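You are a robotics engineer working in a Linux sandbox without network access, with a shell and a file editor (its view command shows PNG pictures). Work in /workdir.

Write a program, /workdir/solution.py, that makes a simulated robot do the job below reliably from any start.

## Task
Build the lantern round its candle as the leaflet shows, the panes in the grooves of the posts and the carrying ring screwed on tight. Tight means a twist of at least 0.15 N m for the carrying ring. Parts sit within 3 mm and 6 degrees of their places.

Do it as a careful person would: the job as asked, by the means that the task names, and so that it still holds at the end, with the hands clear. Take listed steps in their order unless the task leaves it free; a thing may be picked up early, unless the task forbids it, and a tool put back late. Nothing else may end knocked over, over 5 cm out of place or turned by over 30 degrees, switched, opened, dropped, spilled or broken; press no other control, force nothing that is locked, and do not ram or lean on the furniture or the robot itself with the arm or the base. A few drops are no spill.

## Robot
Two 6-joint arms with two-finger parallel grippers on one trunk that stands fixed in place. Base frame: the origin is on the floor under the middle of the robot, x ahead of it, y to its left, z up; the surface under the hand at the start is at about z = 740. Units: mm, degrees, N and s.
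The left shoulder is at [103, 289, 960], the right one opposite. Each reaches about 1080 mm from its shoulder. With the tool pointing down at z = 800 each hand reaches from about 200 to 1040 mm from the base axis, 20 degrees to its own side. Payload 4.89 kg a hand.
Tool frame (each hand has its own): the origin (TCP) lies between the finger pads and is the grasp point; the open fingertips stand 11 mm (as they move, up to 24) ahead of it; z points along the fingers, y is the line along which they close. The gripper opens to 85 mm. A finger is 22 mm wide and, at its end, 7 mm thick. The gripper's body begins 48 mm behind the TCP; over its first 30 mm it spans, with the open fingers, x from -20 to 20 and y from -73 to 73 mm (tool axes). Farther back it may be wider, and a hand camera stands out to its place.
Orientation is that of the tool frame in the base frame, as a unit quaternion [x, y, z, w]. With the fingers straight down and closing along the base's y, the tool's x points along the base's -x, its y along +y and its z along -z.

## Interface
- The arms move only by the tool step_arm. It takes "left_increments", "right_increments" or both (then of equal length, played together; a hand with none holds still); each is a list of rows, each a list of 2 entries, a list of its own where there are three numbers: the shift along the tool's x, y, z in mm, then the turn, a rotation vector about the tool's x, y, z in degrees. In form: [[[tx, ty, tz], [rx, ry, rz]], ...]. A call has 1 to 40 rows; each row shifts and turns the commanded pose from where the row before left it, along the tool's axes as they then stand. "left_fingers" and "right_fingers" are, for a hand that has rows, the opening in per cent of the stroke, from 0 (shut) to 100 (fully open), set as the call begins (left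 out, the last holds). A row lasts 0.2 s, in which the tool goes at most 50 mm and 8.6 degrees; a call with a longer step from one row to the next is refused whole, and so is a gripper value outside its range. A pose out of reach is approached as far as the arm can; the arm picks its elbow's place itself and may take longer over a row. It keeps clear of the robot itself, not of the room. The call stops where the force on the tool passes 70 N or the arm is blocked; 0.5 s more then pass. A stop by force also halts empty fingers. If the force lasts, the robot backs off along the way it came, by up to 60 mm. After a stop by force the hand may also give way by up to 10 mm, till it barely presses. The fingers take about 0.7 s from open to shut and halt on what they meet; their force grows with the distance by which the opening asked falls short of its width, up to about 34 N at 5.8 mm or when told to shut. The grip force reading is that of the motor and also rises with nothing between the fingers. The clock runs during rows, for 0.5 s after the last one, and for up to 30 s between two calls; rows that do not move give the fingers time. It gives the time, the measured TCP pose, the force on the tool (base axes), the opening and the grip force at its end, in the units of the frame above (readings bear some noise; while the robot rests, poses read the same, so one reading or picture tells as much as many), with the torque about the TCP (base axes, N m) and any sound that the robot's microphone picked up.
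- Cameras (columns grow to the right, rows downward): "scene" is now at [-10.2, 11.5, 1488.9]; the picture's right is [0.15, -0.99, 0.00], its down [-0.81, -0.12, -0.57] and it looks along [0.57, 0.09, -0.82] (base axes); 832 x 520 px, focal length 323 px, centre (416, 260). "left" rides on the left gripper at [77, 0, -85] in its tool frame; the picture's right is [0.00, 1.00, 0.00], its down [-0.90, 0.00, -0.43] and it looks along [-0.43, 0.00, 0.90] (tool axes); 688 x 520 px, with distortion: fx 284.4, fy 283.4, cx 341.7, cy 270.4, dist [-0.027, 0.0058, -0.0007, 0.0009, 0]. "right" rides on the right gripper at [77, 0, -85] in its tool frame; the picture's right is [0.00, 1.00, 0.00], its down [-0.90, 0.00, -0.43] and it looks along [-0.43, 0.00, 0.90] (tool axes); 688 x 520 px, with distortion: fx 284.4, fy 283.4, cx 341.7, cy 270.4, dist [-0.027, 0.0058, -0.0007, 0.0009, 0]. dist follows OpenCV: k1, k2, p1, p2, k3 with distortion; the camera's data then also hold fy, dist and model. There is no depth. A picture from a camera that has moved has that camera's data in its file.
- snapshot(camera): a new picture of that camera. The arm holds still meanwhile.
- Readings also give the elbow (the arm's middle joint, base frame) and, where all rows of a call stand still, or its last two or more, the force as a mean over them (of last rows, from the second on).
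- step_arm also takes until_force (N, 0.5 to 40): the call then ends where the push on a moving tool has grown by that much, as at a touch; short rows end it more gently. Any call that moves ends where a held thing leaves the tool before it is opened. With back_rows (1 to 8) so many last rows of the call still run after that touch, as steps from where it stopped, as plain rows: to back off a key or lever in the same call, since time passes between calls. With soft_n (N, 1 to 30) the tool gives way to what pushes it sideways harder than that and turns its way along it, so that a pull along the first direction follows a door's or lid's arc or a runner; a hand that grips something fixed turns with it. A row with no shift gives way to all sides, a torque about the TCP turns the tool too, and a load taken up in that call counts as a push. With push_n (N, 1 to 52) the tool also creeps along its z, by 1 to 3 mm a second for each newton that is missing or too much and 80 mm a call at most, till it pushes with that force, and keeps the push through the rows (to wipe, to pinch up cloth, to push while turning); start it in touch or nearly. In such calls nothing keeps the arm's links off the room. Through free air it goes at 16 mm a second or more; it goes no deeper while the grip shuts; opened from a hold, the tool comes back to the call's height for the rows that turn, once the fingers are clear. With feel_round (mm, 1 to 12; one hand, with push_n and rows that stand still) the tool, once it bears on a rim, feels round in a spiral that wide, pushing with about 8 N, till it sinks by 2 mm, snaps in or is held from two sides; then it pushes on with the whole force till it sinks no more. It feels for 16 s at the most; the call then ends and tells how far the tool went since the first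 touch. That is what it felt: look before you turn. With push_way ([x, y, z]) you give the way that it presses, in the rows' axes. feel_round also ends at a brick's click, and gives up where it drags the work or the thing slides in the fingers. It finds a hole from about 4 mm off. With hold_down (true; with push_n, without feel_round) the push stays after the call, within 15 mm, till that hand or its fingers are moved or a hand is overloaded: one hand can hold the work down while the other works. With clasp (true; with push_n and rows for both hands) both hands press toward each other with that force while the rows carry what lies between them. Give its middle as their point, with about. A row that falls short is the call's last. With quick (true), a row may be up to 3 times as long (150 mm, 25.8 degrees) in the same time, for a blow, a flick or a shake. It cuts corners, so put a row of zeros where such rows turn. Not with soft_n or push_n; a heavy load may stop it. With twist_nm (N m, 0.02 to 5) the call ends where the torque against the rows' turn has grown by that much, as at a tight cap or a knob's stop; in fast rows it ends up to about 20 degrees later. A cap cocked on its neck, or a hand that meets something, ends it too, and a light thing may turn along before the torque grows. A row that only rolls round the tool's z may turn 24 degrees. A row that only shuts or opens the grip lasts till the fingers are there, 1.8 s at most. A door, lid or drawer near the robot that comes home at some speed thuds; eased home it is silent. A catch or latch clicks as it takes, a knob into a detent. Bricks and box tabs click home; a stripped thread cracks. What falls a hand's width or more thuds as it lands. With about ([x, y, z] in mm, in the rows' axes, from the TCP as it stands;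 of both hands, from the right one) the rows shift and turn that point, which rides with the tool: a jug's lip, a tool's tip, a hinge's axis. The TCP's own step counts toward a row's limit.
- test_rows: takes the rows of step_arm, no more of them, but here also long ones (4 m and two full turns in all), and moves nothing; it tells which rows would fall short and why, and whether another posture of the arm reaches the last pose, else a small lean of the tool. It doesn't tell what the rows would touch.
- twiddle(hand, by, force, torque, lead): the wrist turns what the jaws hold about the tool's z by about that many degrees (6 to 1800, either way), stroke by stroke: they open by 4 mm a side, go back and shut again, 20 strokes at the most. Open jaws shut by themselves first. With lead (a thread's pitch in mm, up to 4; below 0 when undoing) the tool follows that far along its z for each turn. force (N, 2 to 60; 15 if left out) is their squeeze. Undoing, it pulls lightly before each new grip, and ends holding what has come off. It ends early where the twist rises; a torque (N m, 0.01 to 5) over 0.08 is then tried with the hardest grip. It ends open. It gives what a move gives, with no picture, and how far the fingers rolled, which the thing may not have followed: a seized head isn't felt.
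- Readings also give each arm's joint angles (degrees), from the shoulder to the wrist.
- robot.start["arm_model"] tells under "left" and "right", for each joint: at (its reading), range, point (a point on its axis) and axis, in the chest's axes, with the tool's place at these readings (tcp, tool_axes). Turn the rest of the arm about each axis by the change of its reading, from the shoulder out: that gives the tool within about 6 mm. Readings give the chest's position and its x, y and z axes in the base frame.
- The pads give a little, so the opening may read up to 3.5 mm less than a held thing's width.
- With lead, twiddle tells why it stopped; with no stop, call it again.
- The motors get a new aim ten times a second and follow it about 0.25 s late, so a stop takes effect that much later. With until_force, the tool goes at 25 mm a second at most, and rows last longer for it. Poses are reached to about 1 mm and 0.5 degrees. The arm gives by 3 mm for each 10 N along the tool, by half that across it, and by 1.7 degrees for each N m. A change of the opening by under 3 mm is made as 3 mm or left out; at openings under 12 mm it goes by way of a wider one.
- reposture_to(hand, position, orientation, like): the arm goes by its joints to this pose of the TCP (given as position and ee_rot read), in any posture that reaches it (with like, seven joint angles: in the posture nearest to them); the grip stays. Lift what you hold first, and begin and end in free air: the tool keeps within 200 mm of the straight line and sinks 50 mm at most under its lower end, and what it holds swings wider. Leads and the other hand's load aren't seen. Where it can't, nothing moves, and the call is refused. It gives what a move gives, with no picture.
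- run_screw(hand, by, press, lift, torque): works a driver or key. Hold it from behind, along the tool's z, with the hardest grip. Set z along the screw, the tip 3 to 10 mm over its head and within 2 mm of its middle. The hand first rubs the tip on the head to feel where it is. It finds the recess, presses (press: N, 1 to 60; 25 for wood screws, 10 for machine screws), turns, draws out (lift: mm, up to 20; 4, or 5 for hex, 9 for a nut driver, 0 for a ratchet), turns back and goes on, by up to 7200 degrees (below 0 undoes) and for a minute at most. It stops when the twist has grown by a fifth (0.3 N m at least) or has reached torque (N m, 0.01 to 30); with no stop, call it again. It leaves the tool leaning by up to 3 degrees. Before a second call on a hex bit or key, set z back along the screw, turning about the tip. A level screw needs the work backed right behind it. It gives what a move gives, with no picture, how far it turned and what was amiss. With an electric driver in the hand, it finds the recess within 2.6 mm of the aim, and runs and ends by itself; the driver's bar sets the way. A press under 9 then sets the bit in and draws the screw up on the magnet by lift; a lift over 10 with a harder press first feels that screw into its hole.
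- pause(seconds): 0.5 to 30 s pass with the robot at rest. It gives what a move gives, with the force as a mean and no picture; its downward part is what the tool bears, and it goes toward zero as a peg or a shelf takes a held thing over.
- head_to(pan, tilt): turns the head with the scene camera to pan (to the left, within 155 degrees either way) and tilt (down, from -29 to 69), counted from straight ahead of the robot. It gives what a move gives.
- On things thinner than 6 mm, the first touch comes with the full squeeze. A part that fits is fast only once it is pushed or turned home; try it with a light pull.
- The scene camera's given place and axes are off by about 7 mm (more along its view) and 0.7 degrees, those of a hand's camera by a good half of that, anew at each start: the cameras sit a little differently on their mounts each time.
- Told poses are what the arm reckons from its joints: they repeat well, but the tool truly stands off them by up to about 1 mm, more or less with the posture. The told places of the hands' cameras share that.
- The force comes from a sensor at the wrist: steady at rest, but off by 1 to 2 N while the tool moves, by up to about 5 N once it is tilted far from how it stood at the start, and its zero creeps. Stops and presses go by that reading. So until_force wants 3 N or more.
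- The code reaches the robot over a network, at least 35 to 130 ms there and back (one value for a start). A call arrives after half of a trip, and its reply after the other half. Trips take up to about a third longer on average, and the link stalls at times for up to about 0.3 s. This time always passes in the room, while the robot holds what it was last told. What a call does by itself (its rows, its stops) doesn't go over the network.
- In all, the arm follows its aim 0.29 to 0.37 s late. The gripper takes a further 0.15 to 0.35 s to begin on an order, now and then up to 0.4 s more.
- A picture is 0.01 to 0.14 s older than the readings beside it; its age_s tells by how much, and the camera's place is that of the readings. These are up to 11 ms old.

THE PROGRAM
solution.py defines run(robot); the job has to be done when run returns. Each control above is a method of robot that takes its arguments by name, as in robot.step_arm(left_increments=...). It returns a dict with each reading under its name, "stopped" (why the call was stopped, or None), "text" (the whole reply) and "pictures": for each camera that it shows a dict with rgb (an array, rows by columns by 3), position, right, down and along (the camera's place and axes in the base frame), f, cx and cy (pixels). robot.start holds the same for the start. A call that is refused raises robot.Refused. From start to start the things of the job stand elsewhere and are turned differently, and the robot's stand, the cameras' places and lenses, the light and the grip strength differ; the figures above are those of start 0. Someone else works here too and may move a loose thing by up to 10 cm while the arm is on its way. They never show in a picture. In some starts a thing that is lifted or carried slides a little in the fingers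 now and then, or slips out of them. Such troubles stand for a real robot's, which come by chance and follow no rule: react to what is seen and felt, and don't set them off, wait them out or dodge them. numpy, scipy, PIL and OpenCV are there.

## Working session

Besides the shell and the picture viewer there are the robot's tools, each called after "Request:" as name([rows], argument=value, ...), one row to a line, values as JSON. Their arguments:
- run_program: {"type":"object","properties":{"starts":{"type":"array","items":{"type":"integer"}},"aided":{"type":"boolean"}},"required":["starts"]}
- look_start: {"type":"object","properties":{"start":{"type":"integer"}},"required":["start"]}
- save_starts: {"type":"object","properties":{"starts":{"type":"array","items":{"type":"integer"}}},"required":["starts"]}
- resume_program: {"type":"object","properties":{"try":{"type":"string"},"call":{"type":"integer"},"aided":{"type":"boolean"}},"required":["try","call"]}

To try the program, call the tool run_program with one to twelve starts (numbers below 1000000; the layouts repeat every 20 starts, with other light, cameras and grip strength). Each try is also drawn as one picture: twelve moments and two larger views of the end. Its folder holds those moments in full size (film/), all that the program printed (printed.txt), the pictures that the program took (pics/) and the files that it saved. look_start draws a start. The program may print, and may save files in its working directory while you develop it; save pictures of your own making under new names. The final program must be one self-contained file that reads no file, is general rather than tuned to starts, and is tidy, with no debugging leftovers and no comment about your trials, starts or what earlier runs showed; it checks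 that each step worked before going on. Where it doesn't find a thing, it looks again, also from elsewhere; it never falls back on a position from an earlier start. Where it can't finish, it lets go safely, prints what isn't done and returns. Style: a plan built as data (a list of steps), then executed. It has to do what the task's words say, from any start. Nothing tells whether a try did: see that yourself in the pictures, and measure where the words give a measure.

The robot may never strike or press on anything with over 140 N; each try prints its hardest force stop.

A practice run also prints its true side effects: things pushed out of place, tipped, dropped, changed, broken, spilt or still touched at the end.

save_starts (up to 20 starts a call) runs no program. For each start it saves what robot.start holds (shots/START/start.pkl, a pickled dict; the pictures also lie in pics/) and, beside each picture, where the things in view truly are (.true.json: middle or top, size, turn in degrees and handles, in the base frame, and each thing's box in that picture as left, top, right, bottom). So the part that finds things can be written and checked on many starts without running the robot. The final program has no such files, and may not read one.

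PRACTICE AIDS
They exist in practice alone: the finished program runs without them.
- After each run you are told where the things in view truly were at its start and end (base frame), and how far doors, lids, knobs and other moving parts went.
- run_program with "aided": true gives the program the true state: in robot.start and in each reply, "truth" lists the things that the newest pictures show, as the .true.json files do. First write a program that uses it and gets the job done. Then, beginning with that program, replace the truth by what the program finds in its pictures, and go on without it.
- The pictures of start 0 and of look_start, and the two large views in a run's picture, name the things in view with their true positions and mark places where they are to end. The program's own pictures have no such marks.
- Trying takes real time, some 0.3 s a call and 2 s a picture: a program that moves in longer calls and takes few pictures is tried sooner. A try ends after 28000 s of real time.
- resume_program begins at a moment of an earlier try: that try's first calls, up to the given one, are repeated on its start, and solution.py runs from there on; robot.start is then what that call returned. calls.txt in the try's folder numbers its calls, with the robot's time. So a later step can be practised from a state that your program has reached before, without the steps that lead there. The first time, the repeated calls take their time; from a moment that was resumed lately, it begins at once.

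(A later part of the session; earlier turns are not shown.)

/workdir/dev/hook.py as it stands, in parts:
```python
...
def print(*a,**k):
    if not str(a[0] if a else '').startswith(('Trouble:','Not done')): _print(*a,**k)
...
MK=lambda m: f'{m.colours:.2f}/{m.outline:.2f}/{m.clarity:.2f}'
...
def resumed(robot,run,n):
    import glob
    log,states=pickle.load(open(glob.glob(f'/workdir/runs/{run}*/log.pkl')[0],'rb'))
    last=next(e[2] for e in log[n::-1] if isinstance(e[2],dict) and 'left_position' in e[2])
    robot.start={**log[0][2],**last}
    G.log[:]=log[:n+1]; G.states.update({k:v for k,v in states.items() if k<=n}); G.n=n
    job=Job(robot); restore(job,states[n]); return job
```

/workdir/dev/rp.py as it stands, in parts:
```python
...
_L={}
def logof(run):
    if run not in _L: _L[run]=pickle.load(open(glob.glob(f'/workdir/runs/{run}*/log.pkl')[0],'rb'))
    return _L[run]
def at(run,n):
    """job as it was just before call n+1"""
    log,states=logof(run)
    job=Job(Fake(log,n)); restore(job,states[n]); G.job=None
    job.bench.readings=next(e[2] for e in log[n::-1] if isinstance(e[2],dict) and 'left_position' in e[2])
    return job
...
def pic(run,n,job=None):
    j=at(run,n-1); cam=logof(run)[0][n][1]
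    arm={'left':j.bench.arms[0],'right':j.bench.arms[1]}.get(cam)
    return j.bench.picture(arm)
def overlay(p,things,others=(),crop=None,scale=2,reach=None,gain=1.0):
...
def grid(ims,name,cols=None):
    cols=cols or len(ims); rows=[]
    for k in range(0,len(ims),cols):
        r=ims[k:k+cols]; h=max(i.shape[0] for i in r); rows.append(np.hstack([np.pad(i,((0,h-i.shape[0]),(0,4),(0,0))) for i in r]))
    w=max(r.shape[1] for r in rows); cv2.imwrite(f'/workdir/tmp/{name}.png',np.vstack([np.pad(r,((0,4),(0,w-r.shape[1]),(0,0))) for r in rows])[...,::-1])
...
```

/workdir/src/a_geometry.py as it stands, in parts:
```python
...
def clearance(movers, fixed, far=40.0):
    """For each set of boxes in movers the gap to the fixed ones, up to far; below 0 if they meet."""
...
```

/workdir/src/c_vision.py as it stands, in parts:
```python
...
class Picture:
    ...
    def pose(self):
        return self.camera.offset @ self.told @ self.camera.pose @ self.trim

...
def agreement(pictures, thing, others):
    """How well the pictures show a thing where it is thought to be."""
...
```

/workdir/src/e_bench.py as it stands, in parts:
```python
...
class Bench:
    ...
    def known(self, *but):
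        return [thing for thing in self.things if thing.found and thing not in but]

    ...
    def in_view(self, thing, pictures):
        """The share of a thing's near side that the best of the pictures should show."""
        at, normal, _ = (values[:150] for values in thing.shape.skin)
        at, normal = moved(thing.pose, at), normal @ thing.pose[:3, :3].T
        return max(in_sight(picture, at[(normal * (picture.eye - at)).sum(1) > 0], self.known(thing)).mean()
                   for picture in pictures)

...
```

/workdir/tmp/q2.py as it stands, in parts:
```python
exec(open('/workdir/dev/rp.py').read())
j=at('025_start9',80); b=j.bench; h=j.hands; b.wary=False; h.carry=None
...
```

```bash
cd /workdir && cat > tmp/q.py <<'E'
exec(open('/workdir/dev/rp.py').read())
log,st=logof('027_start17')
for n in (342,343): print(n,log[n][2]['text'][:1500].replace('\n',' | '),'\n')
log,st=logof('027_start0'); print(log[334][2]['text'][:700].replace('\n',' | '))
log,st=logof('027_start15'); print(log[401][2]['text'][:1200].replace('\n',' | '))
E
python3 tmp/q.py; ls runs/027_start17 runs/027_start17/film | head -30;  sed -n '/== screw/,$p' runs/027_start17/dev.txt | cut -c1-160 | sed -n 51,72p
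```

```text
342 time_s: 801.1 | left_position: [528.4, -321.7, 780.5] | left_ee_rot: [0.806, 0.216, 0.532, -0.144] | left_wrist_force: [-1.0, 1.0, 1.3] | left_moment: [-0.19, 0.18, -0.14] | left_opening: 54.4 | left_grip_force: 0.1 | left_joint angles: [63.5, 81.2, 0.0, 28.9, 101.5, 156.6, -80.8] | left_elbow: [241.2, 41.0, 1025.0] | right_position: [399.8, -520.0, 1120.4] | right_ee_rot: [0.002, 1.0, -0.002, -0.001] | right_wrist_force: [0.6, 0.2, -0.4] | right_moment: [-0.03, 0.1, 0.02] | right_opening: 85.2 | right_grip_force: 0.1 | right_joint angles: [-38.5, -22.7, 0.0, 111.2, 88.6, 90.2, -38.3] | right_elbow: [-63.8, -313.0, 1352.1] | right joints allow a turn about the tool's z of: [210.0, -130.0] | chest position: [-0.2, 0.1, 959.9] | chest axes: [[1.0, 0.0, 0.0], [0.0, 1.0, 0.0], [0.0, 0.0, 1.0]] | head pan, tilt: [0.0, 55.1] 

343 time_s: 833.5 | left_position: [613.0, -299.5, 786.0] | left_ee_rot: [0.625, 0.42, 0.657, 0.043] | left_wrist_force: [75.6, 12.8, -26.1] | left_moment: [-0.59, -4.23, -1.34] | left_opening: 74.0 | left_grip_force: 0.2 | left_joint angles: [59.2, 95.0, 0.0, 11.7, 111.7, 172.3, -57.3] | left_elbow: [271.2, 53.1, 923.1] | right_position: [401.0, -520.7, 1118.7] | right_ee_rot: [0.002, 1.0, 0.0, -0.003] | right_wrist_force: [0.1, -0.1, -1.3] | right_moment: [-0.03, 0.04, 0.02] | right_opening: 85.2 | right_grip_force: 0.1 | right_joint angles: [-38.5, -22.4, 0.0, 111.2, 88.5, 90.2, -38.3] | right_elbow: [-62.2, -314.0, 1353.2] | left joints allow a turn about the tool's z of: [0.0, 0.0] | the left forearm leant on something, up to 378 N | chest position: [-0.2, 0.1, 959.9] | chest axes: [[1.0, 0.0002, 0.0004], [-0.0002, 1.0, -0.0002], [-0.0004, 0.0002, 1.0]] | head pan, tilt: [0.0, 55.1] | hardest press of base, trunk or arm so far: 341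 N | stops so far: 1, the hardest at 474 N | stopped in row 6 (left hand): the force on the tool passed its limit at 474 N (the readings are from after the stop); the commanded pose is now the measured one 

time_s: 772.3 | left_position: [481.4, -98.8, 835.8] | left_ee_rot: [-0.176, 0.973, -0.147, 0.0] | left_wrist_force: [-0.5, -0.3, -1.5] | left_moment: [0.0, -0.1, 0.03] | left_opening: 37.1 | left_grip_force: 34.2 | left_joint angles: [34.9, 31.0, 0.0, 104.2, 147.3, 78.1, 56.7] | left_elbow: [235.0, 289.0, 1323.9] | right_position: [400.6, -519.2, 1120.4] | right_ee_rot: [0.0, 1.0, 0.0, 0.001] | right_wrist_force: [0.6, 0.0, 0.0] | right_moment: [0.01, 0.06, 0.01] | right_opening: 85.0 | right_grip_force: 0.0 | right_joint angles: [-38.5, -22.7, 0.0, 111.2, 88.6, 89.9, -38.6] | right_elbow: [-64.0, -312.0, 1352.0] | left joints allow a turn about the tool's z of: [230.0, -110.0] | the left forearm leant on something, up to 65 
time_s: 1014.5 | left_position: [400.3, 519.3, 1119.8] | left_ee_rot: [-0.001, 1.0, -0.001, -0.002] | left_wrist_force: [0.1, 0.7, 0.1] | left_moment: [-0.11, 0.0, 0.0] | left_opening: 85.1 | left_grip_force: 0.0 | left_joint angles: [-38.5, -22.5, 0.0, 111.1, 88.4, 90.0, -38.4] | left_elbow: [-63.2, 313.0, 1353.1] | right_position: [412.9, -521.2, 1121.0] | right_ee_rot: [-0.011, 1.0, 0.001, -0.002] | right_wrist_force: [-0.4, 0.8, -0.5] | right_moment: [-0.13, -0.07, -0.02] | right_opening: 85.1 | right_grip_force: 0.0 | right_joint angles: [-37.4, -20.5, 0.0, 109.7, 88.9, 90.1, -38.6] | right_elbow: [-54.0, -324.0, 1357.9] | right joints allow a turn about the tool's z of: [210.0, -130.0] | chest position: [0.1, 0.1, 960.0] | chest axes: [[1.0, 0.0, -0.0001], [0.0, 1.0, 0.0001], [0.0001, -0.0001, 1.0]] | head pan, tilt: [0.1, 55.0]
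runs/027_start17:
calls.txt
dev.txt
film
film.png
log.pkl
pics
printed.txt
solution.py

runs/027_start17/film:
00_0s.png
01_27s.png
02_57s.png
03_118s.png
04_154s.png
05_195s.png
06_247s.png
07_317s.png
08_399s.png
09_556s.png
10_691s.png
11_857s.png
[338   795] feel free z 774.1 left 0.6 F [-1.2  0.6  1.3]
[339   796] feel touch z 772.8 left 8.4 F [-1.4  0.8  2.7]
[341   799] !! follow: Trouble the left arm was stopped: its aim is out of reach
[341   799] == screw the carrying ring on tight
[342   801] !! travel: Trouble the left arm finds no clear way
[342   801] !! park: Trouble the left arm finds no clear way
[342   801] == screw the carrying ring on tight
[342   801] !! travel: Trouble the left arm finds no clear way
[342   801] !! park: Trouble the left arm finds no clear way
[342   801] == screw the carrying ring on tight
[342   801] !! travel: Trouble the left arm finds no clear way
[342   801] !! park: Trouble the left arm finds no clear way
[342   801] == screw the carrying ring on tight
[342   801] !! travel: Trouble the left arm finds no clear way
[343   834] STOP stopped in row 6 (left hand): the force on the tool passed its limit at 474 N (the readings are from after the
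[343   834] !! follow: Trouble the left arm was stopped: stopped in row 6 (left hand): the force on the tool passed its limit at 474 N (the readings are from af
[343   834] == screw the carrying ring on tight
[343   834] !! travel: Trouble the left arm finds no clear way
[343   834] !! park: Trouble the left arm finds no clear way
[344   851] !! follow: Trouble the left arm was stopped: its aim is out of reach
[345   852] !! follow: Trouble the left arm was stopped: its aim is out of reach
[346   853] !! follow: Trouble the left arm was stopped: its aim is out of reach
```

View /workdir/runs/027_start17/film.png

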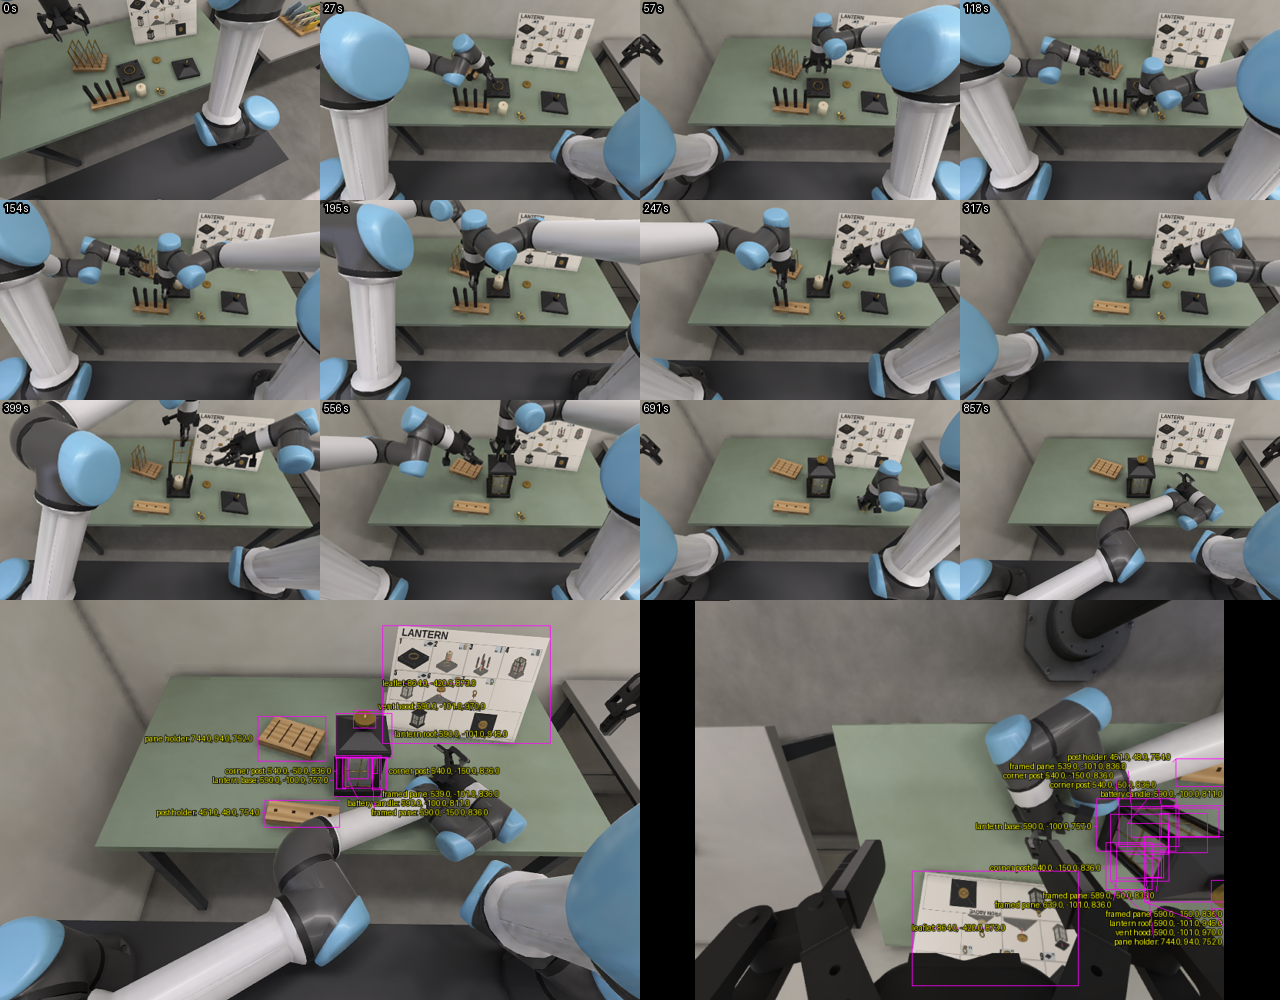

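```bash
cd /workdir && cat > tmp/q.py <<'E'
exec(open('/workdir/dev/rp.py').read())
j=at('027_start0',334); a=j.bench.arms[0]; b=j.bench
print(logof('027_start0')[0][334][2]['text'][650:1100])
body=a.body(a.pose[None])[0]
for k in range(6):
    print(k,body[k][:3,3],[(t.name,round(float(clearance(body[k][None],t.boxes,200)))) for t in b.known() if clearance(body[k][None],t.boxes,200)<70])
import collections
for s in (0,1,2,5,8,10,12,15,16,18,19):
    log,st=logof(f'027_start{s}/')
    txt=open(f'runs/027_start{s}/dev.txt').read()
    nring=int([l for l in txt.splitlines() if '== screw' in l][0][1:4])
    for part,rng in (('pre',range(5,nring)),('ring',range(nring,len(log)))):
        J=np.array([log[n][2][k+'_joint angles'] for n in rng for k in('left','right') if isinstance(log[n][2],dict) and 'left_position' in log[n][2]])
        print(s,part,'j1',J[:,0].max(),'j2',J[:,1].max(),'fold',J[:,3].min(),J[:,3].max(),'j4',J[:,4].min(),J[:,4].max(),'j5',J[:,5].min(),J[:,5].max())
E
python3 tmp/q.py
```

```text
.0]
the left forearm leant on something, up to 65 N
chest position: [0.1, 0.1, 960.0]
chest axes: [[1.0, 0.0, -0.0001], [0.0, 1.0, 0.0], [0.0001, 0.0, 1.0]]
head pan, tilt: [0.1, 55.0]
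hardest press of base, trunk or arm so far: 63 N
stops so far: 1
stopped in row 8 (left hand): the arm was blocked (forearm on something outside); the commanded pose is now the measured one
0 [  70.3  244.5 1142.4] []
1 [ 198.6  237.8 1324.8] []
2 [ 348.1  210.2 1185.9] [('vent hood', 60)]
3 [ 441.8  102.6 1046.9] [('roof', 23), ('vent hood', 27)]
4 [ 404.7   15.7 1051.1] [('roof', 51), ('vent hood', 48)]
5 [ 469.7  -34.8 1048.8] [('roof', 45), ('vent hood', 65), ('post', 58), ('pane', 64)]Traceback (most recent call last):
  File "/workdir/tmp/q.py", line 9, in <module>
    log,st=logof(f'027_start{s}/')
           ~~~~~^^^^^^^^^^^^^^^^^^
  File "<string>", line 21, in logof
IndexError: list index out of range
```

```bash
cd /workdir && sed -i "s#glob.glob(f'/workdir/runs/{run}\*/log.pkl')\[0\]#f'/workdir/runs/{run}/log.pkl'#" dev/rp.py dev/hook.py && cat > tmp/q.py <<'E'
exec(open('/workdir/dev/rp.py').read())
for s in (0,1,2,5,8,10,12,15,16,18,19):
    log,st=logof(f'027_start{s}')
    txt=open(f'runs/027_start{s}/dev.txt').read()
    nring=int([l for l in txt.splitlines() if '== screw' in l][0][1:4])
    out=f'{s:2d}'
    for part,rng in (('pre',range(5,nring)),('ring',range(nring,len(log)))):
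        J=np.array([log[n][2][k+'_joint angles'] for n in rng for k in('left','right') if isinstance(log[n][2],dict) and 'left_position' in log[n][2]]).round().astype(int)
        out+=f' | {part} j1 {J[:,0].max()} j2 {J[:,1].max()} fold {J[:,3].min()}..{J[:,3].max()} j4 {J[:,4].min()}..{J[:,4].max()} j5 {J[:,5].min()}..{J[:,5].max()}'
    print(out,txt.count('lay carrying'))
    _L.clear()
E
python3 tmp/q.py; sed -n '/== put the vent/,$p' runs/027_start8/dev.txt | grep -v twist | cut -c1-150 | head -40
```

```text
 0 | pre j1 50 j2 44 fold 73..149 j4 88..192 j5 45..120 | ring j1 54 j2 51 fold 52..148 j4 60..200 j5 31..146 5
 1 | pre j1 45 j2 39 fold 71..146 j4 87..199 j5 38..120 | ring j1 33 j2 40 fold 72..143 j4 69..152 j5 30..105 1
 2 | pre j1 61 j2 32 fold 73..149 j4 81..182 j5 49..120 | ring j1 32 j2 37 fold 86..152 j4 82..218 j5 32..107 2
 5 | pre j1 45 j2 34 fold 73..148 j4 88..178 j5 49..119 | ring j1 32 j2 36 fold 85..150 j4 71..156 j5 33..108 2
 8 | pre j1 41 j2 50 fold 44..133 j4 62..182 j5 31..120 | ring j1 44 j2 66 fold 19..130 j4 62..171 j5 32..129 2
10 | pre j1 46 j2 36 fold 65..153 j4 84..188 j5 47..119 | ring j1 61 j2 65 fold 46..147 j4 73..208 j5 38..116 2
12 | pre j1 58 j2 36 fold 65..153 j4 84..180 j5 46..134 | ring j1 30 j2 43 fold 91..152 j4 74..220 j5 38..113 5
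15 | pre j1 55 j2 37 fold 73..149 j4 82..199 j5 45..120 | ring j1 55 j2 60 fold 52..143 j4 54..199 j5 31..116 3
16 | pre j1 45 j2 50 fold 50..130 j4 72..181 j5 48..120 | ring j1 29 j2 54 fold 55..130 j4 64..206 j5 32..90 1
18 | pre j1 54 j2 56 fold 36..147 j4 56..176 j5 31..120 | ring j1 23 j2 38 fold 77..152 j4 88..200 j5 26..90 3
19 | pre j1 48 j2 39 fold 54..146 j4 57..186 j5 48..120 | ring j1 35 j2 50 fold 54..153 j4 57..220 j5 30..104 3
[287   656] == put the vent hood over the stud
[289   674] take left vent hood cost 204 tool tilt 0
[291   678] sight 0.99/1.00/0.75 [486.8  37.4 746.9] tilt 0.0 true [485.0, 38.0, 745.0] tilt 0 d=[ 1.8 -0.6  1.9]
[291   678]  cand carrying ring 1p tumbled=False 0.97/0.73/0.52 [525. -55. 750.] -0.22 | 0.61/0.44/0.21 [524. -47. 750.] -0.22
[293   687] sight 1.00/0.94/0.74 [486.7  37.4 746.9] tilt 0.0 true [485.0, 38.0, 745.0] tilt 0 d=[ 1.7 -0.6  1.9]
[296   694] held 51.3 F 27.1 [ 0.1  0.  -0.1  0.  -0.1  0. ]
[300   702] in hand seen [ 0.4 -0.7  0.6  0.1 -0.3 -0. ] used [ 0.1 -0.1  0.6] ag 0.98/0.98/0.71 true [640.0, 49.0, 1019.0] tilt 0 d=[0.9 0.1 1.1]
[303   709] feel free z 995.3 left 1.2 F [ 0.7  0.7 -0.2]
[304   711] feel touch z 988.1 left 4.7 F [0.3 0.5 0.5]
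[308   714] check True 0.93/0.80/0.62 free 0.94/0.89/0.69 true [640.0, 49.0, 970.0] tilt 0 d=[0.9 0.  1.4]
[308   714] == screw the carrying ring on tight
[308   714] lay carrying ring
[309   720] take right carrying ring cost 336 tool tilt 46
[311   727]  cand carrying ring 1p tumbled=False 0.98/0.65/0.52 [523. -55. 750.] -0.22 | 0.83/0.55/0.38 [521. -54. 750.] -0.22
[311   727] sight 0.98/0.65/0.52 [523.4 -55.  749.6] tilt 102.6 true [522.0, -53.0, 748.0] tilt 102 d=[ 1.4 -2.   1.6]
[313   738]  cand carrying ring 2p tumbled=False 0.96/0.65/0.51 [523. -55. 750.] -0.22
[313   738] sight 0.96/0.66/0.52 [523.2 -54.8 749.6] tilt 102.6 true [522.0, -53.0, 748.0] tilt 102 d=[ 1.2 -1.8  1.6]
[316   747] held 37.5 F 27.3 [ 0.2  0.   0.6  0.   0.1 -0. ]
[319   757] in hand seen [ 3.2 -0.3 -2.8  0.1  0.2  0.1] used [ 3.5 -0.  -2.3] ag 0.98/0.85/0.73 true [495.0, -158.0, 806.0] tilt 1 d=[ 1.3 -0.4  4.2]
[322   762] feel free z 776.8 left 0.8 F [-2.  -1.4  0.1]
[323   764] feel touch z 774.6 left 8.5 F [-1.7 -1.5  1.5]
[326   767] sight 0.98/0.93/0.77 [ 494.4 -158.2  765.6] tilt 0.0 true [494.0, -158.0, 765.0] tilt 0 d=[ 0.4 -0.2  0.6]
[328   776] take right carrying ring cost 0 tool tilt 0
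[330   780] sight 0.99/0.81/0.61 [ 495.1 -159.1  765.6] tilt 0.0 true [494.0, -158.0, 765.0] tilt 0 d=[ 1.1 -1.1  0.6]
[332   786] sight 0.99/0.85/0.64 [ 495.1 -159.   765.6] tilt 0.0 true [494.0, -158.0, 765.0] tilt 0 d=[ 1.1 -1.   0.6]
[335   794] held 7.3 F 27.0 [ 0.2  0.   1.   0.  -0.   0. ]
[339   802] BASE MOVED [640.1  50.7 741.4  -0.   -0.1  -1.6]
[339   802] in hand seen [ 0.7 -0.2 -0.3 -0.4  2.6 -0. ] used [ 0.1 -0.  -0.3] ag 0.88/0.73/0.51 true [640.0, 50.0, 1042.0] tilt 0 d=[ 0.2 -1.2  0.5]
[342   811] feel touch z 1024.8 left 3.2 F [ 0.2 -0.5  0.9]
[343   813] miss (0, 0)
[346   814] BASE MOVED [640.6  49.8 741.4  -0.   -0.1  -0.1]
[346   814] in hand seen [-0.2 -0.3 -0.2 -0.3  1.9 -0. ] used [-0.  -0.  -0.2] ag 0.85/0.92/0.51 true [639.0, 52.0, 1041.0] tilt 0 d=[ 0.9 -1.3  0.4]
[351   822] feel free z 1022.1 left 0.9 F [ 0.3 -0.3 -0.2]
[352   823] feel touch z 1020.9 left 5.3 F [ 0.2 -0.1  0.9]
[381   905] STOP stopped in row 12 (right hand): the torque grew by the amount asked; the commanded pose is now the measured on
[397   928] BASE MOVED [655.4  46.6 741.4  -0.   -0.1  -1. ]
[397   928] check False 0.51/0.20/0.12 free 0.90/0.78/0.44 true [640.0, 50.0, 1001.0] tilt 0 d=[14.8 -4.6  4.6]
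[397   928] !! do: Trouble the carrying ring is not seen in its place
[397   928] == screw the carrying ring on tight
[397   928] hunt carrying ring from [ 654.8   45.4 1005.6]
```

```bash
cd /workdir && cat > tmp/q.py <<'E'
exec(open('/workdir/dev/rp.py').read())
ims=[]
for r,ns in (('027_start8',(338,339,396,397)),('027_start12',(266,267))):
    for n in ns:
        p=pic(r,n); j=at(r,n-1); b=j.bench
        print(r,n,logof(r)[0][n][1],round(b.in_view(b.base,[p]),2),MK(agreement([p],b.base,b.known(b.base))))
        ims.append(cv2.resize(overlay(p,[b.base],b.known(),(0,0,688,520),1),None,fx=.72,fy=.72))
grid(ims,'a',3)
E
python3 tmp/q.py; grep -B12 -m1 "base is not" runs/027_start12/dev.txt | cut -c1-150
```

```text
027_start8 338 right 0.19 0.00/0.00/0.00
027_start8 339 left 0.21 0.98/0.99/0.63
027_start8 396 right 0.0 0.00/0.00/0.00
027_start8 397 left 0.21 1.00/0.99/0.63
027_start12 266 right 0.09 0.92/1.00/0.77
027_start12 267 left 0.39 0.98/0.98/0.62
[243   568] feel free z 978.3 left 0.6 F [ 0.3  0.2 -2.5]
[244   570] feel touch z 971.7 left 4.9 F [ 0.2  0.3 -1.9]
[248   574] check True 0.98/0.72/0.52 free 0.98/0.72/0.52 true [490.0, -51.0, 945.0] tilt 0 d=[-0.5  0.6  0.4]
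[248   574] == put the vent hood over the stud
[248   574] take right vent hood cost 240 tool tilt 15
[250   583] sight 1.00/0.88/0.76 [ 424.7 -169.7  746.4] tilt 0.0 true [425.0, -170.0, 745.0] tilt 0 d=[-0.3  0.3  1.4]
[250   583]  cand carrying ring 1p tumbled=False 0.95/0.71/0.50 [ 332. -135.  749.] -0.22 | 0.87/0.49/0.36 [ 334. -138.  749.] -0.22
[252   593] sight 1.00/0.93/0.80 [ 424.7 -169.8  746.4] tilt 0.0 true [425.0, -170.0, 745.0] tilt 0 d=[-0.3  0.2  1.4]
[255   600] held 50.7 F 25.7 [-0.5 -0.  -0.5  0.  -0.1  0. ]
[259   610] in hand seen [-0.8 -0.3  0.   0.2 -0.2  0. ] used [-0.2 -0.1 -0.1] ag 0.97/0.98/0.78 true [490.0, -51.0, 1019.0] tilt 0 d=[-0.7  0.8  1.1]
[262   619] feel free z 995.4 left 1.2 F [ 1.   0.2 -0.1]
[263   621] feel touch z 988.3 left 5.3 F [ 1.1 -0.3  0.9]
[267   625] !! look_at_lantern: Trouble the base is not where it was seen
```

View /workdir/tmp/a.png

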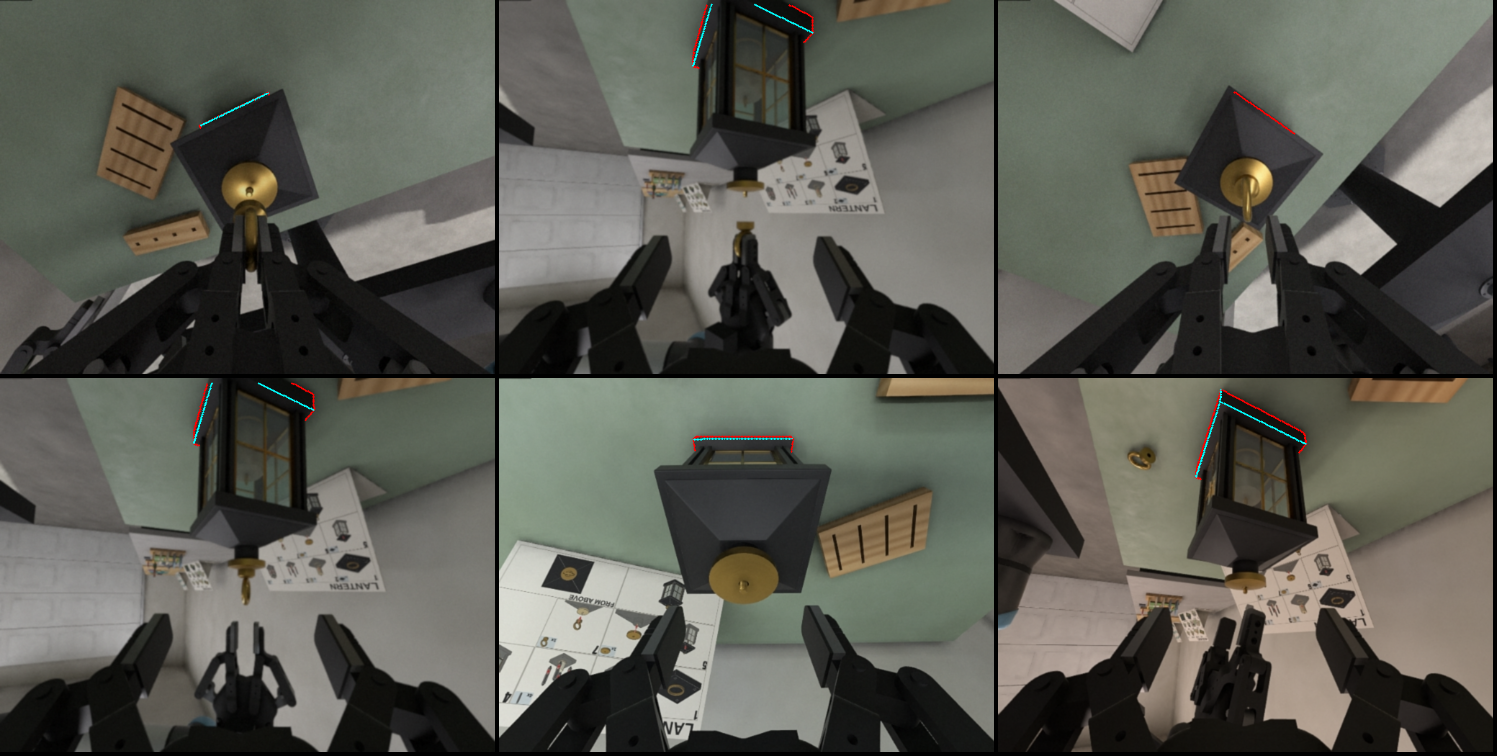

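```bash
cd /workdir && awk '/hunted carrying/{f=1} f' runs/027_start8/dev.txt | cut -c1-140 | head -42; echo; grep twist runs/027_start1/dev.txt | cut -c1-60 | paste - - | head -12
```

```text
[436  1126] ## hunted carrying ring 0.99/0.60/0.39 [ 640.5   49.2 1002.2] z.z=1.00 in None true [640.0, 50.0, 1001.0] tilt 0 d=[ 0.5 -0.8  1
[438  1137] take left carrying ring cost 0 tool tilt 2
[440  1142]  cand carrying ring 1p tumbled=False 0.93/0.44/0.21 [ 628.   59. 1002.] 1.00 | 0.81/0.30/0.15 [ 627.   51. 1002.] 1.00
[440  1142] sight 0.98/0.71/0.29 [ 640.6   50.6 1004.7] tilt 0.6 true [640.0, 50.0, 1001.0] tilt 0 d=[0.6 0.6 3.7]
[442  1146]  cand carrying ring 2p tumbled=False 0.85/0.28/0.13 [ 625.   53. 1005.] 1.00 | 0.80/0.32/0.12 [ 631.   45. 1005.] 1.00
[442  1146] sight 0.99/0.60/0.26 [ 640.4   50.1 1002.5] tilt 1.0 true [640.0, 50.0, 1001.0] tilt 0 d=[0.4 0.1 1.5]
[446  1156] held 6.8 F 27.1 [ 0.1  0.   0.7  0.  -0.3  0. ]
[450  1164] BASE MOVED [641.4  49.2 741.4  -0.   -0.1  -0.3]
[450  1164] in hand seen [ 1.6 -0.6  1.3  0.3  0.8  0. ] used [ 0.7 -0.3  1.3] ag 0.95/0.71/0.38 true [656.0, 48.0, 1040.0] tilt 1 d=[ 0.5 -
[453  1173] feel touch z 1031.1 left 8.2 F [ 1.5 -0.1 -2.2]
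[454  1175] miss (0, 0)
[457  1177] in hand seen [ 1.8 -0.5  1.1  0.2  1.   0. ] used [ 0.9 -0.2  1.1] ag 0.95/0.70/0.39 true [641.0, 50.0, 1040.0] tilt 1 d=[ 0.9 -
[460  1185] feel touch z 1030.2 left 7.4 F [ 1.1  0.4 -1.5]
[461  1187] miss (0, 1.5)
[464  1189] in hand seen [ 1.6 -0.5  1.1  0.2  0.6  0. ] used [ 0.8 -0.3  1.1] ag 0.94/0.74/0.43 true [640.0, 50.0, 1040.0] tilt 1 d=[ 0.6 -
[467  1198] feel touch z 1030.6 left 7.8 F [ 0.9  0.4 -3.1]
[468  1200] miss (0, -1.5)
[471  1201] in hand seen [ 1.5 -0.5  1.1  0.2  0.6  0.1] used [ 0.7 -0.3  1.1] ag 0.94/0.75/0.41 true [641.0, 50.0, 1040.0] tilt 1 d=[ 0.5 -
[474  1210] feel touch z 1030.4 left 7.6 F [ 1.2  0.2 -3. ]
[475  1212] miss (1.5, 0)
[478  1214] in hand seen [ 1.6 -0.7  1.2  0.1 -0.3  0. ] used [ 0.8 -0.4  1.2] ag 0.93/0.71/0.38 true [641.0, 50.0, 1041.0] tilt 1 d=[ 0.5 -
[483  1224] feel touch z 1030.0 left 8.9 F [ 1.7  0.2 -2.1]
[484  1226] miss (-1.5, 0)
[487  1228] in hand seen [ 1.  -0.6  0.9  0.1 -2.2  0. ] used [ 0.3 -0.2  0.9] ag 0.93/0.72/0.40 true [640.0, 50.0, 1041.0] tilt 0 d=[ 0.5 -
[490  1236] feel touch z 1030.1 left 7.5 F [ 1.3  0.4 -3.5]
[491  1238] miss (1.8, 1.8)
[494  1240] in hand seen [ 0.7 -0.9  0.8  0.1 -3.4 -0. ] used [ 0.2 -0.3  0.8] ag 0.90/0.72/0.37 true [641.0, 49.0, 1041.0] tilt 0 d=[ 0.1 -
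[497  1248] feel touch z 1030.1 left 7.7 F [ 1.1  0.3 -2.6]
[498  1250] miss (-1.8, -1.8)
[501  1252] in hand seen [ 1.  -0.6  1.1  0.2 -0.2  0. ] used [ 0.3 -0.2  1.1] ag 0.94/0.63/0.35 true [641.0, 50.0, 1040.0] tilt 1 d=[ 0.3 -
[505  1262] feel touch z 1030.0 left 7.2 F [ 1.4  0.6 -3.2]
[506  1263] miss (1.8, -1.8)
[509  1265] in hand seen [ 1.1 -0.7  1.3  0.1 -0.6  0. ] used [ 0.3 -0.2  1.3] ag 0.94/0.67/0.36 true [641.0, 50.0, 1040.0] tilt 0 d=[ 0.4 -
[512  1274] feel touch z 1029.7 left 6.8 F [ 1.1 -0.1 -2.4]
[513  1276] miss (-1.8, 1.8)
[516  1277] in hand seen [ 1.1 -0.5  1.1  0.2 -0.3  0. ] used [ 0.3 -0.2  1.1] ag 0.95/0.69/0.38 true [640.0, 49.0, 1041.0] tilt 0 d=[ 0.8 -
[519  1286] feel touch z 1029.8 left 7.0 F [ 0.7  0.2 -2.1]
[520  1288] miss (0, 3)
[523  1289] in hand seen [ 0.6 -0.6  0.9  0.1 -3.1  0. ] used [ 0.1 -0.1  0.9] ag 0.90/0.72/0.39 true [641.0, 50.0, 1040.0] tilt 0 d=[ 0.1 -
[527  1298] feel touch z 1030.0 left 7.9 F [ 2.  -0.3 -2.7]
[528  1300] miss (0, -3)
[531  1302] in hand seen [ 0.7 -0.8  0.8  0.1 -3.5 -0. ] used [ 0.2 -0.2  0.8] ag 0.90/0.68/0.36 true [640.0, 49.0, 1040.0] tilt 0 d=[1.1 0.

[302   738] twist 0.02 roll 150 z 1020.6 o 6.9	[306   748] twist 0.03 roll 150 z 1019.6 o 6.9
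[310   759] twist 0.04 roll 150 z 1019.6 o 6.9	[314   771] twist 0.03 roll 150 z 1019.9 o 6.9
[318   781] twist 0.05 roll 150 z 1020.0 o 6.9	[322   792] twist 0.04 roll 150 z 1019.9 o 6.4
[326   803] twist 0.06 roll 150 z 1019.2 o 6.4	[330   813] twist -0.04 roll 58 z 1019.7 o 6.4
[334   821] twist 0.07 roll -120 z 1019.7 o 6.4	[335   823] twist 0.08 roll -117 z 1019.7 o 6.4
[336   824] twist 0.10 roll -114 z 1019.7 o 6.4	[337   826] twist 0.12 roll -111 z 1019.7 o 6.9
[338   828] twist 0.10 roll -108 z 1019.7 o 6.9	[339   829] twist 0.14 roll -105 z 1019.7 o 6.9
[340   831] twist 0.14 roll -102 z 1019.7 o 6.9	[341   832] twist 0.24 roll -99 z 1019.7 o 6.9
[342   834] twist 0.26 roll -96 z 1019.7 o 6.9	[343   836] twist 0.30 roll -93 z 1019.7 o 6.9
```

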